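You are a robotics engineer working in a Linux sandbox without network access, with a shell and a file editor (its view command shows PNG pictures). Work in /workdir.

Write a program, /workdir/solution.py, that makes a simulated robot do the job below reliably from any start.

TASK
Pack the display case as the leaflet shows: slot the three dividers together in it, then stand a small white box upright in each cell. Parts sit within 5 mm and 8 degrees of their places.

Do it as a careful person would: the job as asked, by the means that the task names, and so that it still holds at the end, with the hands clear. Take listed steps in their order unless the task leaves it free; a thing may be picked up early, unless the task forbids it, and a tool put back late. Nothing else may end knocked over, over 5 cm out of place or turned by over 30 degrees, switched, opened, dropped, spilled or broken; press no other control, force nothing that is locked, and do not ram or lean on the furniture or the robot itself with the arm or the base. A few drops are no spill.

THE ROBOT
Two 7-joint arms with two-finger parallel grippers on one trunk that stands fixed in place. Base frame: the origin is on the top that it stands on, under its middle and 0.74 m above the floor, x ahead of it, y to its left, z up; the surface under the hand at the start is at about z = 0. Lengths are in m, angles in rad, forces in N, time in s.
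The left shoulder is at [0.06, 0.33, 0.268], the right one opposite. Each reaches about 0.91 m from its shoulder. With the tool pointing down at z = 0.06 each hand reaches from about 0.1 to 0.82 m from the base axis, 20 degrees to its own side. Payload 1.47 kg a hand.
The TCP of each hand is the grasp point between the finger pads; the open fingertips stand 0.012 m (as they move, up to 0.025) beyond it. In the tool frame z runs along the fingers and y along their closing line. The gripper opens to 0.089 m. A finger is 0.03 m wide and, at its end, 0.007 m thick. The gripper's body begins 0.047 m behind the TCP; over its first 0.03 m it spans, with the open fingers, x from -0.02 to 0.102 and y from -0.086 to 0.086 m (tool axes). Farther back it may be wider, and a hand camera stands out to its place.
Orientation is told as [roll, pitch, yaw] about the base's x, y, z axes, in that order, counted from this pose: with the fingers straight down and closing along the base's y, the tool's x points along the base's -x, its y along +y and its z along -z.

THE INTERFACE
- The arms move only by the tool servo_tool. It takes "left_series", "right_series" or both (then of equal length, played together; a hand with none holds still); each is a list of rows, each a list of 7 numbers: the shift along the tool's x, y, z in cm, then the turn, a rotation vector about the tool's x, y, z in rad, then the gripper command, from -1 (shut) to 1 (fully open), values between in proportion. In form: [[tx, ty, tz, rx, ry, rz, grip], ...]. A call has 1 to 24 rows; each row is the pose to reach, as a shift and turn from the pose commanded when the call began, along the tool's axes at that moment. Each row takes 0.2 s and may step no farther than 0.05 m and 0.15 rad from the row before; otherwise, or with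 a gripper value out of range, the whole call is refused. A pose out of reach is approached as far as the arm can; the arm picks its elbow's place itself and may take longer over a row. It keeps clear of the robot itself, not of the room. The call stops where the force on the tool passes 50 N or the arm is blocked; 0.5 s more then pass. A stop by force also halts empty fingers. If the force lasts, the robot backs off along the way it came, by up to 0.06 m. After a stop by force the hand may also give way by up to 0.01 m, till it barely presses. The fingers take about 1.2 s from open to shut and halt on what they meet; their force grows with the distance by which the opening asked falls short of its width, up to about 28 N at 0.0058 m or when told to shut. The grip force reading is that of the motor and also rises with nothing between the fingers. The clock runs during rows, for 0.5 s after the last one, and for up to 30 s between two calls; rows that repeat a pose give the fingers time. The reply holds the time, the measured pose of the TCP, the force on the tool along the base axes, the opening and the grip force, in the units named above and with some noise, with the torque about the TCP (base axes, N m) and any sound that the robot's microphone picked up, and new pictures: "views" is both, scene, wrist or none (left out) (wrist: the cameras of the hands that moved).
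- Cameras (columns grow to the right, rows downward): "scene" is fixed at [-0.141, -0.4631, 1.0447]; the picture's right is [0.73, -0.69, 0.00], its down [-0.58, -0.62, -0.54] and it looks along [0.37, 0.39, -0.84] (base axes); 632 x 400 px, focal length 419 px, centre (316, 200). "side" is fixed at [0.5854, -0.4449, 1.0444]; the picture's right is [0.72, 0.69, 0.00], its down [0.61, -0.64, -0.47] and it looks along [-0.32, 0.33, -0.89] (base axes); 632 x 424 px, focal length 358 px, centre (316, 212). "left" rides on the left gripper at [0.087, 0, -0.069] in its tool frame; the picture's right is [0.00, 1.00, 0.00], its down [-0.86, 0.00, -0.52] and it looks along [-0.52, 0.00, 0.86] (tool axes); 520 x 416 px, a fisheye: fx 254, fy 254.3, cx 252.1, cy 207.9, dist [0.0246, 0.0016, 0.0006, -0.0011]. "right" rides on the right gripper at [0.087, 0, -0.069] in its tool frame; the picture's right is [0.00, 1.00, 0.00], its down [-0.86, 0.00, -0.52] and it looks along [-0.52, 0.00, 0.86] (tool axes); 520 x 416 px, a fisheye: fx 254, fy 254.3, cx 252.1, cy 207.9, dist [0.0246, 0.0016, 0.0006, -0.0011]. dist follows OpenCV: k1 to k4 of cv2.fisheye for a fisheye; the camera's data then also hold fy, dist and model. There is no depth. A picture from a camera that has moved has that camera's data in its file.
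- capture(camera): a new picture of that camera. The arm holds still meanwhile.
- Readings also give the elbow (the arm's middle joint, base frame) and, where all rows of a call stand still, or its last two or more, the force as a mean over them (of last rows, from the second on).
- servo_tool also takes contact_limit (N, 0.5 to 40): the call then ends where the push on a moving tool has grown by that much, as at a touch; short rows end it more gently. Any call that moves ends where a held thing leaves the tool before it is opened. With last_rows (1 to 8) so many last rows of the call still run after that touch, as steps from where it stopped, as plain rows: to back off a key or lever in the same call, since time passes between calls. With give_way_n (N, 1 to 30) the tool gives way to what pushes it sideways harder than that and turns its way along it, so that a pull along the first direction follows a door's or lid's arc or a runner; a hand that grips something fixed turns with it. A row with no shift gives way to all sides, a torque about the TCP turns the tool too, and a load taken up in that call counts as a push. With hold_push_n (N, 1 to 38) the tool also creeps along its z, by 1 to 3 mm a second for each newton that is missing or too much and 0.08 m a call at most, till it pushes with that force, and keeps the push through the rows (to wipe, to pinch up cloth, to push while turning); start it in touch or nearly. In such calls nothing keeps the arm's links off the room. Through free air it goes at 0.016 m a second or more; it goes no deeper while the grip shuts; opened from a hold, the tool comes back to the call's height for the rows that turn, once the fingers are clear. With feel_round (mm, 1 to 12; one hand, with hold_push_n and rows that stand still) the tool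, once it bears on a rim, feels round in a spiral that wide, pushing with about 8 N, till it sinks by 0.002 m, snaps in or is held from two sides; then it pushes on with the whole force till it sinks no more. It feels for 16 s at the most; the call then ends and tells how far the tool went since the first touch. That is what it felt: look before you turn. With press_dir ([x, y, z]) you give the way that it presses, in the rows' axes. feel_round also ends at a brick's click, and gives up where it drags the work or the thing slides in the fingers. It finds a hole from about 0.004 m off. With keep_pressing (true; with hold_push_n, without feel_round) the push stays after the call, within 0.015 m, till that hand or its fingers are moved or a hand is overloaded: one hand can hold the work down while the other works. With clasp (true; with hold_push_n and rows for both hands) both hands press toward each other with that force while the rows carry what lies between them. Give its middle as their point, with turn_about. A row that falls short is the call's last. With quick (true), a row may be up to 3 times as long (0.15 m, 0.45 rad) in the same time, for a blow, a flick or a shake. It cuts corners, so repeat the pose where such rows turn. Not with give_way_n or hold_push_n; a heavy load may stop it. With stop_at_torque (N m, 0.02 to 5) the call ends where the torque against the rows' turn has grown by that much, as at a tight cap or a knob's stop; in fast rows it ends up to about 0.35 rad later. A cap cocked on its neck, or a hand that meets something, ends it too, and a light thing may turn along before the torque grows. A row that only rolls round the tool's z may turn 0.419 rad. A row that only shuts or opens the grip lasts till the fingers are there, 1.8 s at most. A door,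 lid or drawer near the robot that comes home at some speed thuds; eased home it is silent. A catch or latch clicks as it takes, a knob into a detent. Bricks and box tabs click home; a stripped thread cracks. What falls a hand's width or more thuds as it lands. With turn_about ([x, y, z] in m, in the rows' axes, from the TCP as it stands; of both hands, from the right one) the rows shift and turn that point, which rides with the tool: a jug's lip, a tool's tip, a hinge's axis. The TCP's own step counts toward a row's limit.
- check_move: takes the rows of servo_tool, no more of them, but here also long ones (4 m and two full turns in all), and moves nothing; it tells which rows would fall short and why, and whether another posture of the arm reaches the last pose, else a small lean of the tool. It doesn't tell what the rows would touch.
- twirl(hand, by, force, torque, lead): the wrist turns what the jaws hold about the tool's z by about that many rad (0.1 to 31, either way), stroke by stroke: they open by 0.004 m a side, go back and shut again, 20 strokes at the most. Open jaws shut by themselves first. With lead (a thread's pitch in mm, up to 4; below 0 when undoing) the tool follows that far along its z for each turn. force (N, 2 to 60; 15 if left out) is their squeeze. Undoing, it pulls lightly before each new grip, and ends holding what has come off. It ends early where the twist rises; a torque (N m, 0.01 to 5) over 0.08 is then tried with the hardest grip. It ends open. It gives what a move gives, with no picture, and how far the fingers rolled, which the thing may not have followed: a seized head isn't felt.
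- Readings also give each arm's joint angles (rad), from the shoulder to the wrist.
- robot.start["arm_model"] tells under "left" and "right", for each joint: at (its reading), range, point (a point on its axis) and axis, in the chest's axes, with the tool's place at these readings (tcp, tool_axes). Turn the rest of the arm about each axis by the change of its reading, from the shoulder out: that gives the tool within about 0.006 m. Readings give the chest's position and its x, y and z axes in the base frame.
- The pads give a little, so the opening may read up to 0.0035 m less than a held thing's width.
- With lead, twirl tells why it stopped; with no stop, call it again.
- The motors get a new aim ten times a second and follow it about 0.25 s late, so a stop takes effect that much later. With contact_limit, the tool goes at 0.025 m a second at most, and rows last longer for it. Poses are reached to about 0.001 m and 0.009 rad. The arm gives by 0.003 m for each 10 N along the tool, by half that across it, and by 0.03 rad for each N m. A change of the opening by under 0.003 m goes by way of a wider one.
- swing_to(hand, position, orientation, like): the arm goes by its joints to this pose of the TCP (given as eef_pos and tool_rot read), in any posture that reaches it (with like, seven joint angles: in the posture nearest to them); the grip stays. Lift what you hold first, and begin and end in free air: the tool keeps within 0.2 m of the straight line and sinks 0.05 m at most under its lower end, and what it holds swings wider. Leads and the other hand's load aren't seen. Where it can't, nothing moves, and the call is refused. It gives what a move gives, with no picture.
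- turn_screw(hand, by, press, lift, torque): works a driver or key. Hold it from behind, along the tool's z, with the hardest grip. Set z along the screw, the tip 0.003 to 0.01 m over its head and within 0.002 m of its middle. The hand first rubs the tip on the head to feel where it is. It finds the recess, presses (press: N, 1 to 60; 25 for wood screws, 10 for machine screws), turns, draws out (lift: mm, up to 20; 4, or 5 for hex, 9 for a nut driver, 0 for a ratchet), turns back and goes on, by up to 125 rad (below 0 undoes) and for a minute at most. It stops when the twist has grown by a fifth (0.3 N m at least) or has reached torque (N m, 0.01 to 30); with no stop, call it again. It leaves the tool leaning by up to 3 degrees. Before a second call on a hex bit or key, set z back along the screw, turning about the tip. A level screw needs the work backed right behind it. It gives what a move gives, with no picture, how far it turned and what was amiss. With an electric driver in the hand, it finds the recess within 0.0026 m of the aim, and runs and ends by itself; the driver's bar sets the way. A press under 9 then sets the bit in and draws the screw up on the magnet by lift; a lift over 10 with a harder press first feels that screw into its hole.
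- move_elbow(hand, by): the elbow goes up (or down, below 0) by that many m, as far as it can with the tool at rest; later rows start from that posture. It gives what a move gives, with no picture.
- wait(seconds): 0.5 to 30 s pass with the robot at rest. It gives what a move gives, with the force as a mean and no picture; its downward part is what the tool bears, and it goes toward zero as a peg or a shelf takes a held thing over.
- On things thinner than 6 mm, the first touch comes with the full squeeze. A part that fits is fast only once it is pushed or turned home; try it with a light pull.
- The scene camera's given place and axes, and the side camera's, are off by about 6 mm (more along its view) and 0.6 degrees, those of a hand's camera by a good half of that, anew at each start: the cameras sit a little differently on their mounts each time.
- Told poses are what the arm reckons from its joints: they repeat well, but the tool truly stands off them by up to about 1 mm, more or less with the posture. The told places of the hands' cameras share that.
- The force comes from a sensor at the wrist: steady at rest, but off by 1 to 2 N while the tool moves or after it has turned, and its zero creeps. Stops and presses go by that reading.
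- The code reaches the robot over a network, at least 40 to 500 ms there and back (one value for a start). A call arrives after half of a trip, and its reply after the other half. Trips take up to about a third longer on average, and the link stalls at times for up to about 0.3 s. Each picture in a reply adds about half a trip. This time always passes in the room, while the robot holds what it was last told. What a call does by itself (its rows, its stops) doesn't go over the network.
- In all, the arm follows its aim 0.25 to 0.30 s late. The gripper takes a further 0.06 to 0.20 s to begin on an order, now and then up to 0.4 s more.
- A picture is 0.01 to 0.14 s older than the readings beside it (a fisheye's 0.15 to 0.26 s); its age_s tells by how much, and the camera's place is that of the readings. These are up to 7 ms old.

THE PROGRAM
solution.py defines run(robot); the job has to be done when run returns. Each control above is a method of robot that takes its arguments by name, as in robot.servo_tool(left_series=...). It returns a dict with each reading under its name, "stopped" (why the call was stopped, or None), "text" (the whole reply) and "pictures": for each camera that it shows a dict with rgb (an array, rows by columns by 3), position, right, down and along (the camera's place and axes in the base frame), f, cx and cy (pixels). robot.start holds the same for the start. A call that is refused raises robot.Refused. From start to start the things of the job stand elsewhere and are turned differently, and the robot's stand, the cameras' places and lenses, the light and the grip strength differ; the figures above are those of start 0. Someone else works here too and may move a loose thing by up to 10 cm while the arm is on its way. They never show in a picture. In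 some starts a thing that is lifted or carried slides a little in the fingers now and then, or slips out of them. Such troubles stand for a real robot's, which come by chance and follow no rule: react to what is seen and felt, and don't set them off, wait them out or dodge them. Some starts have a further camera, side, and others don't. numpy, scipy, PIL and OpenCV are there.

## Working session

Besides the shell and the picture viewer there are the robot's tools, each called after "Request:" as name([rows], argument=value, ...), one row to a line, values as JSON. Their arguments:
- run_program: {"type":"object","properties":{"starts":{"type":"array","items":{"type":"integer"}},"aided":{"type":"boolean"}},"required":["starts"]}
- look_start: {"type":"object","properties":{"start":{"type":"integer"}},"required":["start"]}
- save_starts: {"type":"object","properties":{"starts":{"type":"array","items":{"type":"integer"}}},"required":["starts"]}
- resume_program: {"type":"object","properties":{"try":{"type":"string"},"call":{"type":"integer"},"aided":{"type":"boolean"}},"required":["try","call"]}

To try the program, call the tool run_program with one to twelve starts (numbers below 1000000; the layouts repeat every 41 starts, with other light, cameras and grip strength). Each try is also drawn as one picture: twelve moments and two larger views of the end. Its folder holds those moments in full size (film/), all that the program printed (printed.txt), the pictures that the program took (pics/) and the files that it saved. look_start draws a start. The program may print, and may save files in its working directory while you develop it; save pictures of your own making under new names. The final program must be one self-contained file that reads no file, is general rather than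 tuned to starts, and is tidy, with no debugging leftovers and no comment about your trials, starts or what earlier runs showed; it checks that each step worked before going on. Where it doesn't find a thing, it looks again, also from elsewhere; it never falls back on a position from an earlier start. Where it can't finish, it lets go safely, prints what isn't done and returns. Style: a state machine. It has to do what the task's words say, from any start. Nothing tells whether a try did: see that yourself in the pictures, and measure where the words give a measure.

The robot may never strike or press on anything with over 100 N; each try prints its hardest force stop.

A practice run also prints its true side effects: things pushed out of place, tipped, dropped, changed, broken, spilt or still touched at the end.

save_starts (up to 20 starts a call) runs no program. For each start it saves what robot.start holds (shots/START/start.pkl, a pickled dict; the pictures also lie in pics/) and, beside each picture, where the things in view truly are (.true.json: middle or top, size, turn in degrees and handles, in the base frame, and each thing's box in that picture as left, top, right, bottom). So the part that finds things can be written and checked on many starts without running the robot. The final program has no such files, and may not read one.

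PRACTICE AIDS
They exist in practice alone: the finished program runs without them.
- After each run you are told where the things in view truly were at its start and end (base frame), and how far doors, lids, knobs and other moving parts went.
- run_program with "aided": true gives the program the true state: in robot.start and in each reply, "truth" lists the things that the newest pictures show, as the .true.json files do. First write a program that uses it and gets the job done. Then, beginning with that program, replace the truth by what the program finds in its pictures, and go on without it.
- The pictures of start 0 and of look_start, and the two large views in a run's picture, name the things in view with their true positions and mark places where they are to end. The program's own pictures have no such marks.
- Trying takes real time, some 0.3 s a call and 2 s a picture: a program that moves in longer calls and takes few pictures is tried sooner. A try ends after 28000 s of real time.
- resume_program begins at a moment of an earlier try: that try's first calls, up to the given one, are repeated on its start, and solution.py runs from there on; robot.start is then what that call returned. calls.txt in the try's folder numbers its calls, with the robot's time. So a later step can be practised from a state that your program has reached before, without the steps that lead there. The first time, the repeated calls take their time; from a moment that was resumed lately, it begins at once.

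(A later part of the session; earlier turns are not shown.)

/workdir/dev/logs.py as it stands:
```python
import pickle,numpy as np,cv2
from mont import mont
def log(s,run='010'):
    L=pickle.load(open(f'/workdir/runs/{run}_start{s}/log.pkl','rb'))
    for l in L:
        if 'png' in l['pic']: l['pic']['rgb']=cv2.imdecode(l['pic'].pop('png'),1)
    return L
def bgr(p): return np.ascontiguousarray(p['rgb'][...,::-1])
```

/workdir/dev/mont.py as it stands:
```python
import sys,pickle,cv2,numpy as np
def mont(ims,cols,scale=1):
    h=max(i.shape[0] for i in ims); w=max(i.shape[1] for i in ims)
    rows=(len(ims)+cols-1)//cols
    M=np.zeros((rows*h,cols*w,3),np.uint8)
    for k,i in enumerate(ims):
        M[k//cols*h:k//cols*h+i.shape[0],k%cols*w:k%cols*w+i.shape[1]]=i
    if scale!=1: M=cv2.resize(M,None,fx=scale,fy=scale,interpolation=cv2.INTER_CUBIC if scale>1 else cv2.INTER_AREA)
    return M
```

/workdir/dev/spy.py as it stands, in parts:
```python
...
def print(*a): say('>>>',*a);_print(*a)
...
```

Request:
run_program(starts=[47,54,56,68,70,79,41,49,63,74,42,44], aided=true)

```text
start 47: the program ran to its end; ended at 694 s after 424 calls; force stops 0; side effects: none; picture: runs/013_start47/film.png
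truly, at the start (base frame, m): short divider middle [0.19, 0.313, 0.052], turned -85.0 degrees; long divider middle [0.252, 0.318, 0.052], turned -85.0 degrees; long divider middle [0.314, 0.323, 0.052], turned -85.0 degrees; small white box middle [0.095, -0.203, 0.058], turned 167.0 degrees; small white box middle [0.227, -0.455, 0.058], turned 94.0 degrees; small white box middle [0.213, -0.275, 0.058], turned -93.0 degrees; small white box middle [0.393, -0.444, 0.058], turned 97.0 degrees; small white box middle [0.448, -0.156, 0.058], turned 34.0 degrees; small white box middle [0.379, -0.295, 0.058], turned -78.0 degrees; display case middle [0.285, -0.05, 0.04], turned -90.0 degrees; leaflet middle [0.619, -0.03, 0.133], turned -90.0 degrees
truly, at the end (base frame, m): short divider middle [0.189, 0.324, 0.068], turned -86.0 degrees; long divider middle [0.252, 0.318, 0.052], turned -85.0 degrees; long divider middle [0.314, 0.323, 0.052], turned -85.0 degrees; small white box middle [0.095, -0.203, 0.058], turned 167.0 degrees; small white box middle [0.227, -0.455, 0.058], turned 94.0 degrees; small white box middle [0.213, -0.275, 0.058], turned -93.0 degrees; small white box middle [0.393, -0.444, 0.058], turned 97.0 degrees; small white box middle [0.448, -0.156, 0.058], turned 34.0 degrees; small white box middle [0.379, -0.295, 0.058], turned -78.0 degrees
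Setback: the short divider is not under the hand
The short divider stopped 39 mm short.
The short divider stopped 38 mm short.
The short divider stopped 35 mm short.
The short divider stopped 66 mm short.
The short divider stopped 50 mm short.
The short divider stopped 26 mm short.
The short divider stopped 25 mm short.
The short divider stopped 15 mm short.
Setback: the short divider does not go in
The short divider is not where it was.
Setback: no arm can bring the short divider
Setback: no arm can bring the short divider
Setback: no arm can bring the short divider
Setback: no arm can bring the short divider
Setback: no arm can bring the short divider
Setback: no arm can bring the short divider
Setback: no arm can bring the short divider
Setback: no arm can bring the short divider
Setback: no arm can bring the short divider
Setback: no arm can bring the short divider
Setback: no arm can bring the short divider
Setback: no arm can bring the short divider
Setback: no arm can bring the short divider
Setback: no arm can bring the short divider
Setback: no arm can bring the short divider
Setback: no arm can bring the short divider
Setback: no arm can bring the short divider
Setback: no arm can bring the short divider
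Setback: no arm can bring the short divider
Setback: no arm can bring the short divider
Setback: no arm can bring the short divider
Setback: no arm can bring the short divider
Not in place: the short divider, the far long divider, the near long divider, the far left box, the far right box, the near left box, the near right box, the middle left box, the middle right box.

start 54: the program ran to its end; ended at 1224 s after 658 calls; force stops 0; side effects: none; picture: runs/013_start54/film.png
truly, at the start (base frame, m): short divider middle [0.178, 0.255, 0.052], turned -98.0 degrees; long divider middle [0.24, 0.247, 0.052], turned -98.0 degrees; long divider middle [0.301, 0.238, 0.052], turned -98.0 degrees; small white box middle [0.092, -0.148, 0.058], turned -55.0 degrees; small white box middle [0.117, -0.524, 0.058], turned 153.0 degrees; small white box middle [0.409, -0.377, 0.058], turned 84.0 degrees; small white box middle [0.211, -0.412, 0.058], turned 16.0 degrees; small white box middle [0.281, -0.288, 0.058], turned -170.0 degrees; small white box middle [0.395, -0.563, 0.058], turned 40.0 degrees; leaflet middle [0.534, -0.063, 0.133], turned -89.0 degrees; display case middle [0.285, -0.05, 0.04], turned -90.0 degrees; marker pen middle [0.62, -0.62, 0.009], turned -25.0 degrees; divider stand middle [0.24, 0.247, 0.015], turned -98.0 degrees
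truly, at the end (base frame, m): short divider middle [0.287, -0.05, 0.047], turned 180.0 degrees; long divider middle [0.258, -0.05, 0.047], turned -90.0 degrees; long divider middle [0.315, -0.05, 0.047], turned -90.0 degrees; small white box middle [0.342, 0.01, 0.061], turned -90.0 degrees; small white box middle [0.286, 0.012, 0.061], turned -91.0 degrees; small white box middle [0.343, -0.111, 0.061], turned -90.0 degrees; small white box middle [0.287, -0.113, 0.061], turned 90.0 degrees; small white box middle [0.227, -0.11, 0.061], turned -90.0 degrees; small white box middle [0.23, 0.011, 0.061], turned -91.0 degrees
The far long divider stopped 77 mm short.
The far long divider stopped 77 mm short.
The near right box stopped 87 mm short.
The middle right box stopped 77 mm short.
The case is packed.

start 56: the program ran to its end; ended at 3200 s after 2087 calls; force stops 0; side effects: none; picture: runs/013_start56/film.png
truly, at the start (base frame, m): short divider middle [0.281, 0.119, 0.052], turned -112.0 degrees; long divider middle [0.338, 0.096, 0.052], turned -112.0 degrees; long divider middle [0.395, 0.072, 0.052], turned -112.0 degrees; small white box middle [0.457, -0.463, 0.058], turned 178.0 degrees; small white box middle [0.065, -0.48, 0.058], turned -49.0 degrees; small white box middle [0.233, -0.455, 0.058], turned -12.0 degrees; small white box middle [0.328, -0.676, 0.058], turned -75.0 degrees; small white box middle [0.436, -0.554, 0.058], turned 16.0 degrees; small white box middle [0.112, -0.694, 0.058], turned -141.0 degrees; leaflet middle [0.592, -0.191, 0.133], turned -90.0 degrees; divider stand middle [0.338, 0.096, 0.015], turned -112.0 degrees; display case middle [0.285, -0.25, 0.04], turned -90.0 degrees
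truly, at the end (base frame, m): short divider middle [0.285, -0.249, 0.047], turned 0.0 degrees; long divider middle [0.314, -0.249, 0.047], turned -90.0 degrees; long divider middle [0.257, -0.249, 0.047], turned -89.0 degrees; small white box middle [0.226, -0.187, 0.061], turned -90.0 degrees; small white box middle [0.229, -0.311, 0.061], turned 90.0 degrees; small white box middle [0.286, -0.31, 0.061], turned -90.0 degrees; small white box middle [0.283, -0.188, 0.061], turned 92.0 degrees; small white box middle [0.341, -0.308, 0.061], turned 90.0 degrees; small white box middle [0.341, -0.187, 0.061], turned 90.0 degrees
he middle left box stopped 88 mm short.
The middle left box stopped 88 mm short.
Setback: the middle left box does not go in
The middle left box stopped 88 mm short.
The middle left box stopped 88 mm short.
The middle left box stopped 88 mm short.
The middle left box stopped 88 mm short.
The middle left box stopped 88 mm short.
The middle left box stopped 88 mm short.
The middle left box stopped 88 mm short.
The middle left box stopped 88 mm short.
Setback: the middle left box does not go in
The middle left box stopped 88 mm short.
The middle left box stopped 88 mm short.
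The middle left box stopped 88 mm short.
The middle left box stopped 88 mm short.
The middle left box stopped 88 mm short.
The middle left box stopped 88 mm short.
The middle left box stopped 88 mm short.
The middle left box stopped 88 mm short.
Setback: the middle left box does not go in
The middle left box stopped 87 mm short.
The middle left box stopped 87 mm short.
The middle left box stopped 88 mm short.
The middle left box stopped 87 mm short.
The middle left box stopped 87 mm short.
The middle left box stopped 87 mm short.
The middle left box stopped 88 mm short.
The middle left box stopped 88 mm short.
Setback: the middle left box does not go in
The middle left box stopped 87 mm short.
The middle left box stopped 88 mm short.
The middle left box stopped 87 mm short.
The middle left box stopped 88 mm short.
The middle left box stopped 87 mm short.
The middle left box stopped 87 mm short.
The middle left box stopped 87 mm short.
The middle left box stopped 87 mm short.
Setback: the middle left box does not go in
The middle left box stopped 88 mm short.
The middle left box stopped 88 mm short.
The middle left box stopped 88 mm short.
The middle left box stopped 88 mm short.
The middle left box stopped 88 mm short.
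The middle left box stopped 88 mm short.
The middle left box stopped 88 mm short.
The middle left box stopped 88 mm short.
Setback: the middle left box does not go in
The middle left box stopped 88 mm short.
The middle left box stopped 88 mm short.
The middle left box stopped 88 mm short.
The middle left box stopped 88 mm short.
The middle left box stopped 88 mm short.
The middle left box stopped 89 mm short.
The middle left box stopped 88 mm short.
The middle left box stopped 88 mm short.
Setback: the middle left box does not go in
The middle left box stopped 88 mm short.
The middle left box stopped 88 mm short.
The middle left box stopped 88 mm short.
The case is packed.

start 68: the program ran to its end; ended at 1038 s after 541 calls; force stops 0; side effects: none; picture: runs/013_start68/film.png
truly, at the start (base frame, m): short divider middle [0.335, 0.198, 0.052], turned -102.0 degrees; long divider middle [0.395, 0.185, 0.052], turned -102.0 degrees; long divider middle [0.456, 0.173, 0.052], turned -102.0 degrees; small white box middle [0.121, -0.448, 0.058], turned -156.0 degrees; small white box middle [0.146, -0.642, 0.058], turned 9.0 degrees; small white box middle [0.295, -0.383, 0.058], turned 9.0 degrees; small white box middle [0.302, -0.551, 0.058], turned -88.0 degrees; small white box middle [0.442, -0.303, 0.058], turned 57.0 degrees; small white box middle [0.473, -0.457, 0.058], turned -56.0 degrees; leaflet middle [0.619, -0.127, 0.133], turned -89.0 degrees; display case middle [0.285, -0.15, 0.04], turned -90.0 degrees; divider stand middle [0.395, 0.185, 0.015], turned -102.0 degrees
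truly, at the end (base frame, m): short divider middle [0.287, -0.15, 0.047], turned -180.0 degrees; long divider middle [0.408, 0.098, 0.057], turned -102.0 degrees; long divider middle [0.458, 0.172, 0.052], turned -102.0 degrees; small white box middle [0.121, -0.448, 0.058], turned -156.0 degrees; small white box middle [0.146, -0.642, 0.058], turned 9.0 degrees; small white box middle [0.295, -0.383, 0.058], turned 9.0 degrees; small white box middle [0.302, -0.551, 0.058], turned -88.0 degrees; small white box middle [0.442, -0.303, 0.058], turned 57.0 degrees; small white box middle [0.473, -0.457, 0.058], turned -56.0 degrees
Setback: the long divider slipped out of the fingers
The long divider is not where it was.
The long divider is not where it was.
Setback: the fingers closed to 0 mm, not on the long divider
The long divider is not where it was.
The long divider is not where it was.
Setback: the fingers closed to 0 mm, not on the long divider
The long divider is not where it was.
The long divider is not where it was.
The long divider is not where it was.
Setback: the long divider is not under the hand
The long divider is not where it was.
Setback: the long divider is not under the hand
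Setback: the long divider is not under the hand
Setback: the fingers closed to 0 mm, not on the long divider
The long divider is not where it was.
The long divider is not where it was.
Setback: the long divider is not under the hand
The long divider is not where it was.
The long divider is not where it was.
Setback: the fingers closed to 0 mm, not on the long divider
The long divider is not where it was.
The long divider is not where it was.
The long divider is not where it was.
The long divider is not where it was.
Not in place: the far long divider, the near long divider, the far left box, the far right box, the near left box, the near right box, the middle left box, the middle right box.

start 70: the program ran to its end; ended at 2833 s after 1839 calls; force stops 0; side effects: none; picture: runs/013_start70/film.png
truly, at the start (base frame, m): short divider middle [0.205, 0.033, 0.052], turned -73.0 degrees; long divider middle [0.264, 0.052, 0.052], turned -73.0 degrees; long divider middle [0.324, 0.07, 0.052], turned -73.0 degrees; small white box middle [0.09, -0.459, 0.058], turned -175.0 degrees; small white box middle [0.106, -0.568, 0.058], turned 93.0 degrees; small white box middle [0.34, -0.496, 0.058], turned 36.0 degrees; small white box middle [0.213, -0.603, 0.058], turned -117.0 degrees; small white box middle [0.507, -0.561, 0.058], turned 27.0 degrees; small white box middle [0.317, -0.737, 0.058], turned -162.0 degrees; leaflet middle [0.57, -0.159, 0.133], turned -101.0 degrees; divider stand middle [0.264, 0.052, 0.015], turned -73.0 degrees; display case middle [0.285, -0.25, 0.04], turned -90.0 degrees; masking tape middle [0.62, 0.32, 0.013], turned -90.0 degrees
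truly, at the end (base frame, m): short divider middle [0.285, -0.249, 0.047], turned 0.0 degrees; long divider middle [0.314, -0.248, 0.047], turned -90.0 degrees; long divider middle [0.257, -0.248, 0.047], turned -90.0 degrees; small white box middle [0.287, -0.308, 0.061], turned -89.0 degrees; small white box middle [0.341, -0.187, 0.061], turned -90.0 degrees; small white box middle [0.228, -0.188, 0.061], turned -90.0 degrees; small white box middle [0.229, -0.31, 0.061], turned -90.0 degrees; small white box middle [0.341, -0.308, 0.061], turned 90.0 degrees; small white box middle [0.286, -0.186, 0.061], turned 90.0 degrees
stopped 84 mm short.
The middle right box stopped 85 mm short.
The middle right box stopped 85 mm short.
The middle right box stopped 84 mm short.
The middle right box stopped 84 mm short.
The middle right box stopped 84 mm short.
The middle right box stopped 85 mm short.
Setback: the middle right box does not go in
The middle right box stopped 84 mm short.
The middle right box stopped 85 mm short.
The middle right box stopped 84 mm short.
The middle right box stopped 83 mm short.
The middle right box stopped 84 mm short.
The middle right box stopped 85 mm short.
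The middle right box stopped 85 mm short.
The middle right box stopped 86 mm short.
Setback: the middle right box does not go in
The middle right box stopped 85 mm short.
The middle right box stopped 84 mm short.
The middle right box stopped 84 mm short.
The middle right box stopped 84 mm short.
The middle right box stopped 85 mm short.
The middle right box stopped 85 mm short.
The middle right box stopped 84 mm short.
The middle right box stopped 84 mm short.
Setback: the middle right box does not go in
The middle right box stopped 85 mm short.
The middle right box stopped 85 mm short.
The middle right box stopped 85 mm short.
The middle right box stopped 84 mm short.
The middle right box stopped 84 mm short.
The middle right box stopped 84 mm short.
The middle right box stopped 84 mm short.
The middle right box stopped 85 mm short.
Setback: the middle right box does not go in
The middle right box stopped 107 mm short.
The middle right box stopped 108 mm short.
The middle right box stopped 108 mm short.
The middle right box stopped 85 mm short.
The middle right box stopped 83 mm short.
The middle right box stopped 109 mm short.
The middle right box stopped 82 mm short.
The middle right box stopped 108 mm short.
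Setback: the middle right box does not go in
The middle right box stopped 85 mm short.
The middle right box stopped 86 mm short.
The middle right box stopped 85 mm short.
The middle right box stopped 85 mm short.
The middle right box stopped 84 mm short.
The middle right box stopped 85 mm short.
The middle right box stopped 85 mm short.
The middle right box stopped 85 mm short.
Setback: the middle right box does not go in
The middle right box stopped 85 mm short.
The middle right box stopped 86 mm short.
The middle right box stopped 85 mm short.
The middle right box stopped 86 mm short.
The middle right box stopped 86 mm short.
The middle right box stopped 85 mm short.
The case is packed.

start 79: the program ran to its end; ended at 889 s after 543 calls; force stops 0; side effects: none; picture: runs/013_start79/film.png
truly, at the start (base frame, m): short divider middle [0.206, 0.545, 0.052], turned -72.0 degrees; long divider middle [0.265, 0.564, 0.052], turned -72.0 degrees; long divider middle [0.324, 0.583, 0.052], turned -72.0 degrees; small white box middle [0.175, 0.02, 0.058], turned 169.0 degrees; small white box middle [0.102, -0.173, 0.058], turned 164.0 degrees; small white box middle [0.456, -0.014, 0.058], turned -167.0 degrees; small white box middle [0.384, -0.154, 0.058], turned 109.0 degrees; small white box middle [0.448, 0.3, 0.058], turned 17.0 degrees; small white box middle [0.131, -0.061, 0.058], turned 4.0 degrees; divider stand middle [0.265, 0.564, 0.015], turned -72.0 degrees; display case middle [0.285, 0.25, 0.04], turned -90.0 degrees; leaflet middle [0.63, 0.283, 0.133], turned -91.0 degrees
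truly, at the end (base frame, m): short divider middle [0.287, 0.251, 0.047], turned 180.0 degrees; long divider middle [0.315, 0.25, 0.047], turned -90.0 degrees; long divider middle [0.259, 0.251, 0.047], turned 90.0 degrees; small white box middle [0.287, 0.191, 0.061], turned -90.0 degrees; small white box middle [0.343, 0.189, 0.061], turned 90.0 degrees; small white box middle [0.231, 0.312, 0.061], turned -89.0 degrees; small white box middle [0.23, 0.191, 0.061], turned -90.0 degrees; small white box middle [0.343, 0.312, 0.061], turned 90.0 degrees; small white box middle [0.288, 0.312, 0.061], turned 90.0 degrees
The middle right box stopped 88 mm short.
The case is packed.

start 41: the program ran to its end; ended at 1023 s after 558 calls; force stops 0; side effects: none; picture: runs/013_start41/film.png
truly, at the start (base frame, m): short divider middle [0.191, 0.439, 0.052], turned -96.0 degrees; long divider middle [0.252, 0.433, 0.052], turned -96.0 degrees; long divider middle [0.314, 0.427, 0.052], turned -96.0 degrees; small white box middle [0.408, 0.034, 0.058], turned 77.0 degrees; small white box middle [0.057, -0.206, 0.058], turned 139.0 degrees; small white box middle [0.195, -0.149, 0.058], turned -129.0 degrees; small white box middle [0.331, -0.174, 0.058], turned -156.0 degrees; small white box middle [0.4, 0.186, 0.058], turned -96.0 degrees; small white box middle [0.564, -0.308, 0.058], turned -113.0 degrees; marker pen middle [0.57, -0.47, 0.009], turned -25.0 degrees; leaflet middle [0.581, 0.136, 0.133], turned -90.0 degrees; display case middle [0.235, 0.1, 0.04], turned -90.0 degrees; divider stand middle [0.252, 0.433, 0.015], turned -96.0 degrees
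truly, at the end (base frame, m): short divider middle [0.235, 0.101, 0.047], turned -180.0 degrees; long divider middle [0.206, 0.1, 0.047], turned 90.0 degrees; long divider middle [0.263, 0.101, 0.047], turned -90.0 degrees; small white box middle [0.178, 0.162, 0.061], turned 91.0 degrees; small white box middle [0.235, 0.038, 0.061], turned 90.0 degrees; small white box middle [0.178, 0.04, 0.061], turned -89.0 degrees; small white box middle [0.235, 0.161, 0.061], turned -91.0 degrees; small white box middle [0.291, 0.04, 0.061], turned -90.0 degrees; small white box middle [0.29, 0.162, 0.061], turned -89.0 degrees
The middle left box stopped 88 mm short.
The case is packed.

start 49: the program ran to its end; ended at 768 s after 542 calls; force stops 0; side effects: none; picture: runs/013_start49/film.png
truly, at the start (base frame, m): short divider middle [0.273, 0.572, 0.052], turned -88.0 degrees; long divider middle [0.335, 0.574, 0.052], turned -88.0 degrees; long divider middle [0.397, 0.576, 0.052], turned -88.0 degrees; small white box middle [0.444, 0.197, 0.058], turned 100.0 degrees; small white box middle [0.16, -0.197, 0.058], turned 41.0 degrees; small white box middle [0.333, 0.011, 0.058], turned -95.0 degrees; small white box middle [0.162, -0.018, 0.058], turned -121.0 degrees; small white box middle [0.437, 0.068, 0.058], turned 178.0 degrees; small white box middle [0.624, -0.121, 0.058], turned 8.0 degrees; leaflet middle [0.623, 0.237, 0.133], turned -88.0 degrees; divider stand middle [0.335, 0.574, 0.015], turned -88.0 degrees; display case middle [0.285, 0.25, 0.04], turned -90.0 degrees
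truly, at the end (base frame, m): short divider middle [0.286, 0.25, 0.047], turned -180.0 degrees; long divider middle [0.353, 0.534, 0.032], turned -88.0 degrees; long divider middle [0.399, 0.576, 0.052], turned -88.0 degrees; small white box middle [0.444, 0.197, 0.058], turned 100.0 degrees; small white box middle [0.16, -0.197, 0.058], turned 41.0 degrees; small white box middle [0.333, 0.011, 0.058], turned -95.0 degrees; small white box middle [0.162, -0.018, 0.058], turned -121.0 degrees; small white box middle [0.437, 0.068, 0.058], turned 178.0 degrees; small white box middle [0.624, -0.121, 0.058], turned 8.0 degrees
Setback: the long divider slipped out of the fingers
The long divider is not where it was.
The long divider is not where it was.
Setback: the fingers closed to 0 mm, not on the long divider
The long divider is not where it was.
The long divider is not where it was.
Setback: the fingers closed to 0 mm, not on the long divider
Setback: the fingers closed to 0 mm, not on the long divider
Setback: the fingers closed to 0 mm, not on the long divider
Setback: the fingers closed to 0 mm, not on the long divider
Setback: the fingers closed to 0 mm, not on the long divider
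Setback: the fingers closed to 0 mm, not on the long divider
Setback: the fingers closed to 0 mm, not on the long divider
The long divider is not where it was.
The long divider is not where it was.
Setback: the fingers closed to 0 mm, not on the long divider
The long divider is not where it was.
The long divider is not where it was.
Setback: the fingers closed to 0 mm, not on the long divider
Setback: the fingers closed to 0 mm, not on the long divider
Setback: the fingers closed to 0 mm, not on the long divider
Setback: the fingers closed to 0 mm, not on the long divider
Setback: the fingers closed to 0 mm, not on the long divider
Setback: the fingers closed to 0 mm, not on the long divider
Setback: the fingers closed to 0 mm, not on the long divider
Not in place: the far long divider, the near long divider, the far left box, the far right box, the near left box, the near right box, the middle left box, the middle right box.

start 63: the program ran to its end; ended at 864 s after 531 calls; force stops 0; side effects: none; picture: runs/013_start63/film.png
truly, at the start (base frame, m): short divider middle [0.229, 0.377, 0.052], turned -63.0 degrees; long divider middle [0.285, 0.405, 0.052], turned -63.0 degrees; long divider middle [0.34, 0.434, 0.052], turned -63.0 degrees; small white box middle [0.354, -0.014, 0.058], turned 86.0 degrees; small white box middle [0.206, -0.301, 0.058], turned -50.0 degrees; small white box middle [0.275, -0.154, 0.058], turned 40.0 degrees; small white box middle [0.471, -0.335, 0.058], turned -146.0 degrees; small white box middle [0.449, -0.189, 0.058], turned -74.0 degrees; small white box middle [0.043, -0.158, 0.058], turned -170.0 degrees; leaflet middle [0.532, 0.116, 0.133], turned -89.0 degrees; display case middle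 [0.185, 0.1, 0.04], turned -90.0 degrees; divider stand middle [0.285, 0.405, 0.015], turned -63.0 degrees; marker pen middle [0.52, -0.47, 0.009], turned -25.0 degrees
truly, at the end (base frame, m): short divider middle [0.185, 0.101, 0.047], turned 0.0 degrees; long divider middle [0.156, 0.101, 0.047], turned -90.0 degrees; long divider middle [0.214, 0.101, 0.047], turned -90.0 degrees; small white box middle [0.128, 0.04, 0.061], turned 90.0 degrees; small white box middle [0.184, 0.04, 0.061], turned 91.0 degrees; small white box middle [0.184, 0.161, 0.061], turned 90.0 degrees; small white box middle [0.242, 0.04, 0.061], turned -90.0 degrees; small white box middle [0.127, 0.163, 0.061], turned 90.0 degrees; small white box middle [0.241, 0.162, 0.061], turned -90.0 degrees
Setback: the box slipped out of the fingers
The box is not where it was.
The case is packed.

start 74: the program ran to its end; ended at 940 s after 565 calls; force stops 0; side effects: none; picture: runs/013_start74/film.png
truly, at the start (base frame, m): short divider middle [0.157, 0.484, 0.052], turned -66.0 degrees; long divider middle [0.214, 0.508, 0.052], turned -66.0 degrees; long divider middle [0.271, 0.533, 0.052], turned -66.0 degrees; small white box middle [0.184, -0.147, 0.058], turned 79.0 degrees; small white box middle [0.21, -0.305, 0.058], turned -167.0 degrees; small white box middle [0.223, -0.039, 0.058], turned 1.0 degrees; small white box middle [0.361, -0.241, 0.058], turned -93.0 degrees; small white box middle [0.368, -0.106, 0.058], turned 97.0 degrees; small white box middle [0.557, -0.229, 0.058], turned 37.0 degrees; leaflet middle [0.53, 0.122, 0.133], turned -88.0 degrees; display case middle [0.285, 0.15, 0.04], turned -90.0 degrees; divider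 stand middle [0.214, 0.508, 0.015], turned -66.0 degrees
truly, at the end (base frame, m): short divider middle [0.287, 0.15, 0.047], turned 180.0 degrees; long divider middle [0.258, 0.15, 0.047], turned 90.0 degrees; long divider middle [0.315, 0.15, 0.047], turned -90.0 degrees; small white box middle [0.343, 0.211, 0.061], turned 90.0 degrees; small white box middle [0.287, 0.089, 0.061], turned -90.0 degrees; small white box middle [0.23, 0.09, 0.061], turned 90.0 degrees; small white box middle [0.286, 0.21, 0.061], turned 91.0 degrees; small white box middle [0.23, 0.212, 0.061], turned 90.0 degrees; small white box middle [0.343, 0.09, 0.061], turned 91.0 degrees
The far right box stopped 88 mm short.
The far right box stopped 88 mm short.
The far right box stopped 88 mm short.
The far right box stopped 88 mm short.
The case is packed.

start 42: the program ran to its end; ended at 868 s after 603 calls; force stops 0; side effects: none; picture: runs/013_start42/film.png
truly, at the start (base frame, m): short divider middle [0.246, 0.586, 0.052], turned -103.0 degrees; long divider middle [0.306, 0.573, 0.052], turned -103.0 degrees; long divider middle [0.366, 0.559, 0.052], turned -103.0 degrees; small white box middle [0.162, 0.007, 0.058], turned -18.0 degrees; small white box middle [0.107, -0.162, 0.058], turned 16.0 degrees; small white box middle [0.325, -0.009, 0.058], turned -70.0 degrees; small white box middle [0.319, -0.225, 0.058], turned 82.0 degrees; small white box middle [0.442, 0.128, 0.058], turned -85.0 degrees; small white box middle [0.435, -0.09, 0.058], turned -70.0 degrees; leaflet middle [0.605, 0.224, 0.133], turned -92.0 degrees; display case middle [0.285, 0.25, 0.04], turned -90.0 degrees; divider stand middle [0.306, 0.573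, 0.015], turned -103.0 degrees
truly, at the end (base frame, m): short divider middle [0.285, 0.25, 0.047], turned 180.0 degrees; long divider middle [0.313, 0.25, 0.047], turned -90.0 degrees; long divider middle [0.307, 0.549, 0.032], turned -116.0 degrees; small white box middle [0.162, 0.007, 0.058], turned -18.0 degrees; small white box middle [0.107, -0.162, 0.058], turned 16.0 degrees; small white box middle [0.325, -0.009, 0.058], turned -70.0 degrees; small white box middle [0.319, -0.225, 0.058], turned 82.0 degrees; small white box middle [0.442, 0.128, 0.058], turned -85.0 degrees; small white box middle [0.435, -0.09, 0.058], turned -70.0 degrees
Setback: the long divider slipped out of the fingers
The long divider is not where it was.
The long divider is not where it was.
Setback: the fingers closed to 0 mm, not on the long divider
The long divider is not where it was.
The long divider is not where it was.
Setback: the fingers closed to 0 mm, not on the long divider
Setback: the fingers closed to 0 mm, not on the long divider
Setback: the fingers closed to 0 mm, not on the long divider
Setback: the fingers closed to 0 mm, not on the long divider
Setback: the fingers closed to 0 mm, not on the long divider
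Setback: the fingers closed to 0 mm, not on the long divider
Setback: the fingers closed to 0 mm, not on the long divider
Setback: the fingers closed to 0 mm, not on the long divider
Setback: the fingers closed to 0 mm, not on the long divider
Setback: the fingers closed to 0 mm, not on the long divider
Setback: the fingers closed to 0 mm, not on the long divider
Setback: the fingers closed to 0 mm, not on the long divider
Setback: the fingers closed to 0 mm, not on the long divider
The long divider is not where it was.
The long divider is not where it was.
Setback: the fingers closed to 0 mm, not on the long divider
Setback: the fingers closed to 0 mm, not on the long divider
Setback: the fingers closed to 0 mm, not on the long divider
Setback: the fingers closed to 0 mm, not on the long divider
Not in place: the near long divider, the far left box, the far right box, the near left box, the near right box, the middle left box, the middle right box.

start 44: the program ran to its end; ended at 1027 s after 578 calls; force stops 0; side effects: none; picture: runs/013_start44/film.png
truly, at the start (base frame, m): short divider middle [0.133, 0.1, 0.052], turned -115.0 degrees; long divider middle [0.189, 0.074, 0.052], turned -115.0 degrees; long divider middle [0.246, 0.048, 0.052], turned -115.0 degrees; small white box middle [0.121, -0.182, 0.058], turned -60.0 degrees; small white box middle [0.178, -0.677, 0.058], turned 110.0 degrees; small white box middle [0.211, -0.465, 0.058], turned -76.0 degrees; small white box middle [0.318, -0.644, 0.058], turned -103.0 degrees; small white box middle [0.52, -0.532, 0.058], turned 4.0 degrees; small white box middle [0.52, -0.69, 0.058], turned 89.0 degrees; leaflet middle [0.548, -0.246, 0.133], turned -78.0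 degrees; display case middle [0.285, -0.25, 0.04], turned -90.0 degrees; divider stand middle [0.189, 0.074, 0.015], turned -115.0 degrees
truly, at the end (base frame, m): short divider middle [0.287, -0.249, 0.047], turned -180.0 degrees; long divider middle [0.315, -0.249, 0.047], turned -90.0 degrees; long divider middle [0.259, -0.249, 0.047], turned -90.0 degrees; small white box middle [0.229, -0.189, 0.061], turned -89.0 degrees; small white box middle [0.286, -0.186, 0.061], turned -90.0 degrees; small white box middle [0.286, -0.31, 0.061], turned -90.0 degrees; small white box middle [0.23, -0.309, 0.061], turned -90.0 degrees; small white box middle [0.344, -0.186, 0.061], turned 89.0 degrees; small white box middle [0.344, -0.31, 0.061], turned 90.0 degrees
The short divider stopped 41 mm short.
The short divider stopped 42 mm short.
The short divider stopped 41 mm short.
The far long divider stopped 70 mm short.
The case is packed.
```

```bash
cd /workdir/runs; for s in 68 49 42 63; do echo == $s; grep -v check: 013_start$s/out.txt | grep -B5 -A3 'slipped' | cut -c1-200; done; grep -h "real s" 013_start*/out.txt | tr '\n' ';'; grep -c check: 013_start*/out.txt | tr '\n' ' '
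```

```text
== 68
   stop row 19 (right hand): the force on the tool changed by as much as [ 286.3 -150.2   91.4] F [-0.6, 0.1, 1.0] M [-0.03, -0.08, 0.0]
   239 #25 verify seen [-0.   1.1  0.   0. ] true [1. 0. 0. 0.] 0 div [1.1 0. ]
239 #25 choose the far long divider left cost 0.5 lean 0.0 off 30 [395.3 184.5] 
   stop row 8 (left hand): the held thing left the tool; the commanded p [335.6 -76.1 226.2] F [-3.1, -1.5, -0.6] M [0.14, -0.33, -0.01]
   HEARD thud
>>> Setback: the long divider slipped out of the fingers
286 #29 choose the far long divider left cost 0.5 lean 0.0 off 30 [394.5 184.9] 
>>> The long divider is not where it was.
303 #32 search [('ca', 287, -150), ('le', 593, -133), ('lo', 456, 172), ('bo', 120, -449), ('bo', 442, -304), ('bo', 474, -460), ('bo', 144, -643), ('bo', 295, -384), ('bo', 301, -552), ('lo', 385, 12
== 49
   stop row 18 (left hand): the force on the tool changed by as much as  [286.  249.4  85.7] F [-0.3, 0.1, 0.7] M [-0.02, 0.02, 0.01]
   231 #24 verify seen [-0.   0.8  0.   0. ] true [1. 0. 0. 0.] 0 div [0.8 0. ]
231 #24 choose the far long divider left cost 0.5 lean 0.0 off -30 [335.  574.5] 
   stop row 7 (left hand): the held thing left the tool; the commanded p [322.6 416.6 226.8] F [-0.3, 0.2, -0.1] M [-0.01, -0.05, 0.0]
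   HEARD thud
>>> Setback: the long divider slipped out of the fingers
259 #28 choose the far long divider left cost 0.5 lean 0.0 off -30 [335.3 574.9] 
>>> The long divider is not where it was.
281 #31 search [('ca', 286, 250), ('le', 595, 240), ('lo', 397, 577), ('bo', 624, -121), ('bo', 445, 197), ('bo', 160, -18), ('bo', 440, 68), ('bo', 333, 10), ('bo', 158, -199), ('lo', 315, 524)]
== 42
   stop row 18 (left hand): the force on the tool changed by as much as  [313.8 280.5  85.1] F [-0.3, -0.4, 0.6] M [0.06, 0.01, 0.0]
   348 #35 verify seen [-0.  -0.7 -0.  -0.4] true [ 0.  -0.5  0.   0. ] 0 div [ 0.6 -0.2] [-0.7 -0.4]
348 #35 choose the near long divider left cost 0.7 lean 0.0 off -30 [365.8 558.2] 
   stop row 8 (left hand): the held thing left the tool; the commanded p [341.6 489.6 227.7] F [-0.2, 0.0, 0.2] M [-0.01, -0.03, 0.0]
   HEARD thud
>>> Setback: the long divider slipped out of the fingers
381 #39 choose the near long divider left cost 0.7 lean 0.0 off -30 [365.9 559.3] 
>>> The long divider is not where it was.
401 #42 search [('ca', 284, 250), ('le', 579, 233), ('bo', 162, 6), ('bo', 106, -161), ('bo', 441, 128), ('bo', 435, -90), ('bo', 325, -9), ('bo', 318, -225), ('lo', 284, 564)]
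== 63
   hold #80 0.84 [  0.2  -0.1 -11.7  -1.5   0.2]
   744 #81 verify seen [ 1.  -1.2  0.   0.1] true [ 1.  -1.   0.5  0. ] 0 div [-1.3  0.2] [-0.7 -0.4] [-1.3  0.4]
744 #81 choose the middle right box right cost 1.0 lean -0.2 off 2 [ 204.8 -301.4] 
   stop row 16 (right hand): the held thing left the tool; the commanded [191.4 -53.6 262.2] F [0.6, 0.1, 0.1] M [-0.02, 0.09, -0.01]
   HEARD thud
>>> Setback: the box slipped out of the fingers
776 #85 choose the middle right box right cost 1.0 lean -0.2 off 2 [ 205.2 -302.6] 
>>> The box is not where it was.
788 #87 search [('ca', 184, 101), ('le', 502, 119), ('bo', 196, -127)]
real s 1306 cpu 177;real s 1043 cpu 118;real s 1366 cpu 211;real s 1115 cpu 193;real s 935 cpu 94;real s 1496 cpu 249;real s 3789 cpu 710;real s 1207 cpu 171;real s 1054 cpu 110;real s 3567 cpu 756;real s 1337 cpu 202;real s 1230 cpu 198;013_start41/out.txt:0 013_start42/out.txt:0 013_start44/out.txt:0 013_start47/out.txt:0 013_start49/out.txt:0 013_start54/out.txt:0 013_start56/out.txt:0 013_start63/out.txt:0 013_start68/out.txt:0 013_start70/out.txt:0 013_start74/out.txt:0 013_start79/out.txt:0 
```

```bash
cd /workdir/dev; cat > t_s1.py <<'E'
from logs import *
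ims=[]
for s,I in ((68,(30,31,32)),(49,(29,30,31)),(42,(40,41,42))):
    L=log(s,'013')
    for i in I:
        ims.append(bgr(L[i]['pic']))
    print(s,[ {k:v for k,v in t.items() if k not in('box','boxes')} for t in L[I[0]]['truth'] if 'divider' in t['name']])
cv2.imwrite('/workdir/v/s1.png',mont(ims,3))
E
python t_s1.py
```

```text
68 [{'name': 'short divider', 'centre': [0.287, -0.15, 0.047], 'size': [0.179, 0.003, 0.088], 'yaw': -180.0, 'tilt': 0, 'foot_top_z': [0.003, 0.091]}, {'name': 'long divider', 'centre': [0.408, 0.098, 0.057], 'size': [0.239, 0.003, 0.088], 'yaw': -102.0, 'tilt': 48, 'foot_top_z': [0.004, 0.109]}, {'name': 'long divider', 'centre': [0.458, 0.172, 0.052], 'size': [0.239, 0.003, 0.088], 'yaw': -102.0, 'tilt': 3, 'foot_top_z': [0.008, 0.096]}, {'name': 'divider stand', 'centre': [0.395, 0.185, 0.015], 'size': [0.18, 0.18, 0.03], 'yaw': -102.0, 'tilt': 0, 'foot_top_z': [0.0, 0.03]}]
49 [{'name': 'short divider', 'centre': [0.286, 0.25, 0.047], 'size': [0.179, 0.003, 0.088], 'yaw': -180.0, 'tilt': 0, 'foot_top_z': [0.003, 0.091]}, {'name': 'long divider', 'centre': [0.353, 0.534, 0.032], 'size': [0.239, 0.003, 0.088], 'yaw': -88.0, 'tilt': 90, 'foot_top_z': [0.03, 0.033]}, {'name': 'long divider', 'centre': [0.399, 0.576, 0.052], 'size': [0.239, 0.003, 0.088], 'yaw': -88.0, 'tilt': 3, 'foot_top_z': [0.008, 0.096]}, {'name': 'divider stand', 'centre': [0.335, 0.574, 0.015], 'size': [0.18, 0.18, 0.03], 'yaw': -88.0, 'tilt': 0, 'foot_top_z': [0.0, 0.03]}]
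42 [{'name': 'short divider', 'centre': [0.285, 0.25, 0.047], 'size': [0.179, 0.003, 0.088], 'yaw': 180.0, 'tilt': 0, 'foot_top_z': [0.003, 0.091]}, {'name': 'long divider', 'centre': [0.313, 0.25, 0.047], 'size': [0.239, 0.003, 0.088], 'yaw': -90.0, 'tilt': 0, 'foot_top_z': [0.003, 0.091]}, {'name': 'long divider', 'centre': [0.307, 0.549, 0.032], 'size': [0.239, 0.003, 0.088], 'yaw': -116.0, 'tilt': 90, 'foot_top_z': [0.03, 0.033]}, {'name': 'divider stand', 'centre': [0.306, 0.573, 0.015], 'size': [0.18, 0.18, 0.03], 'yaw': -103.0, 'tilt': 0, 'foot_top_z': [0.0, 0.03]}]
```

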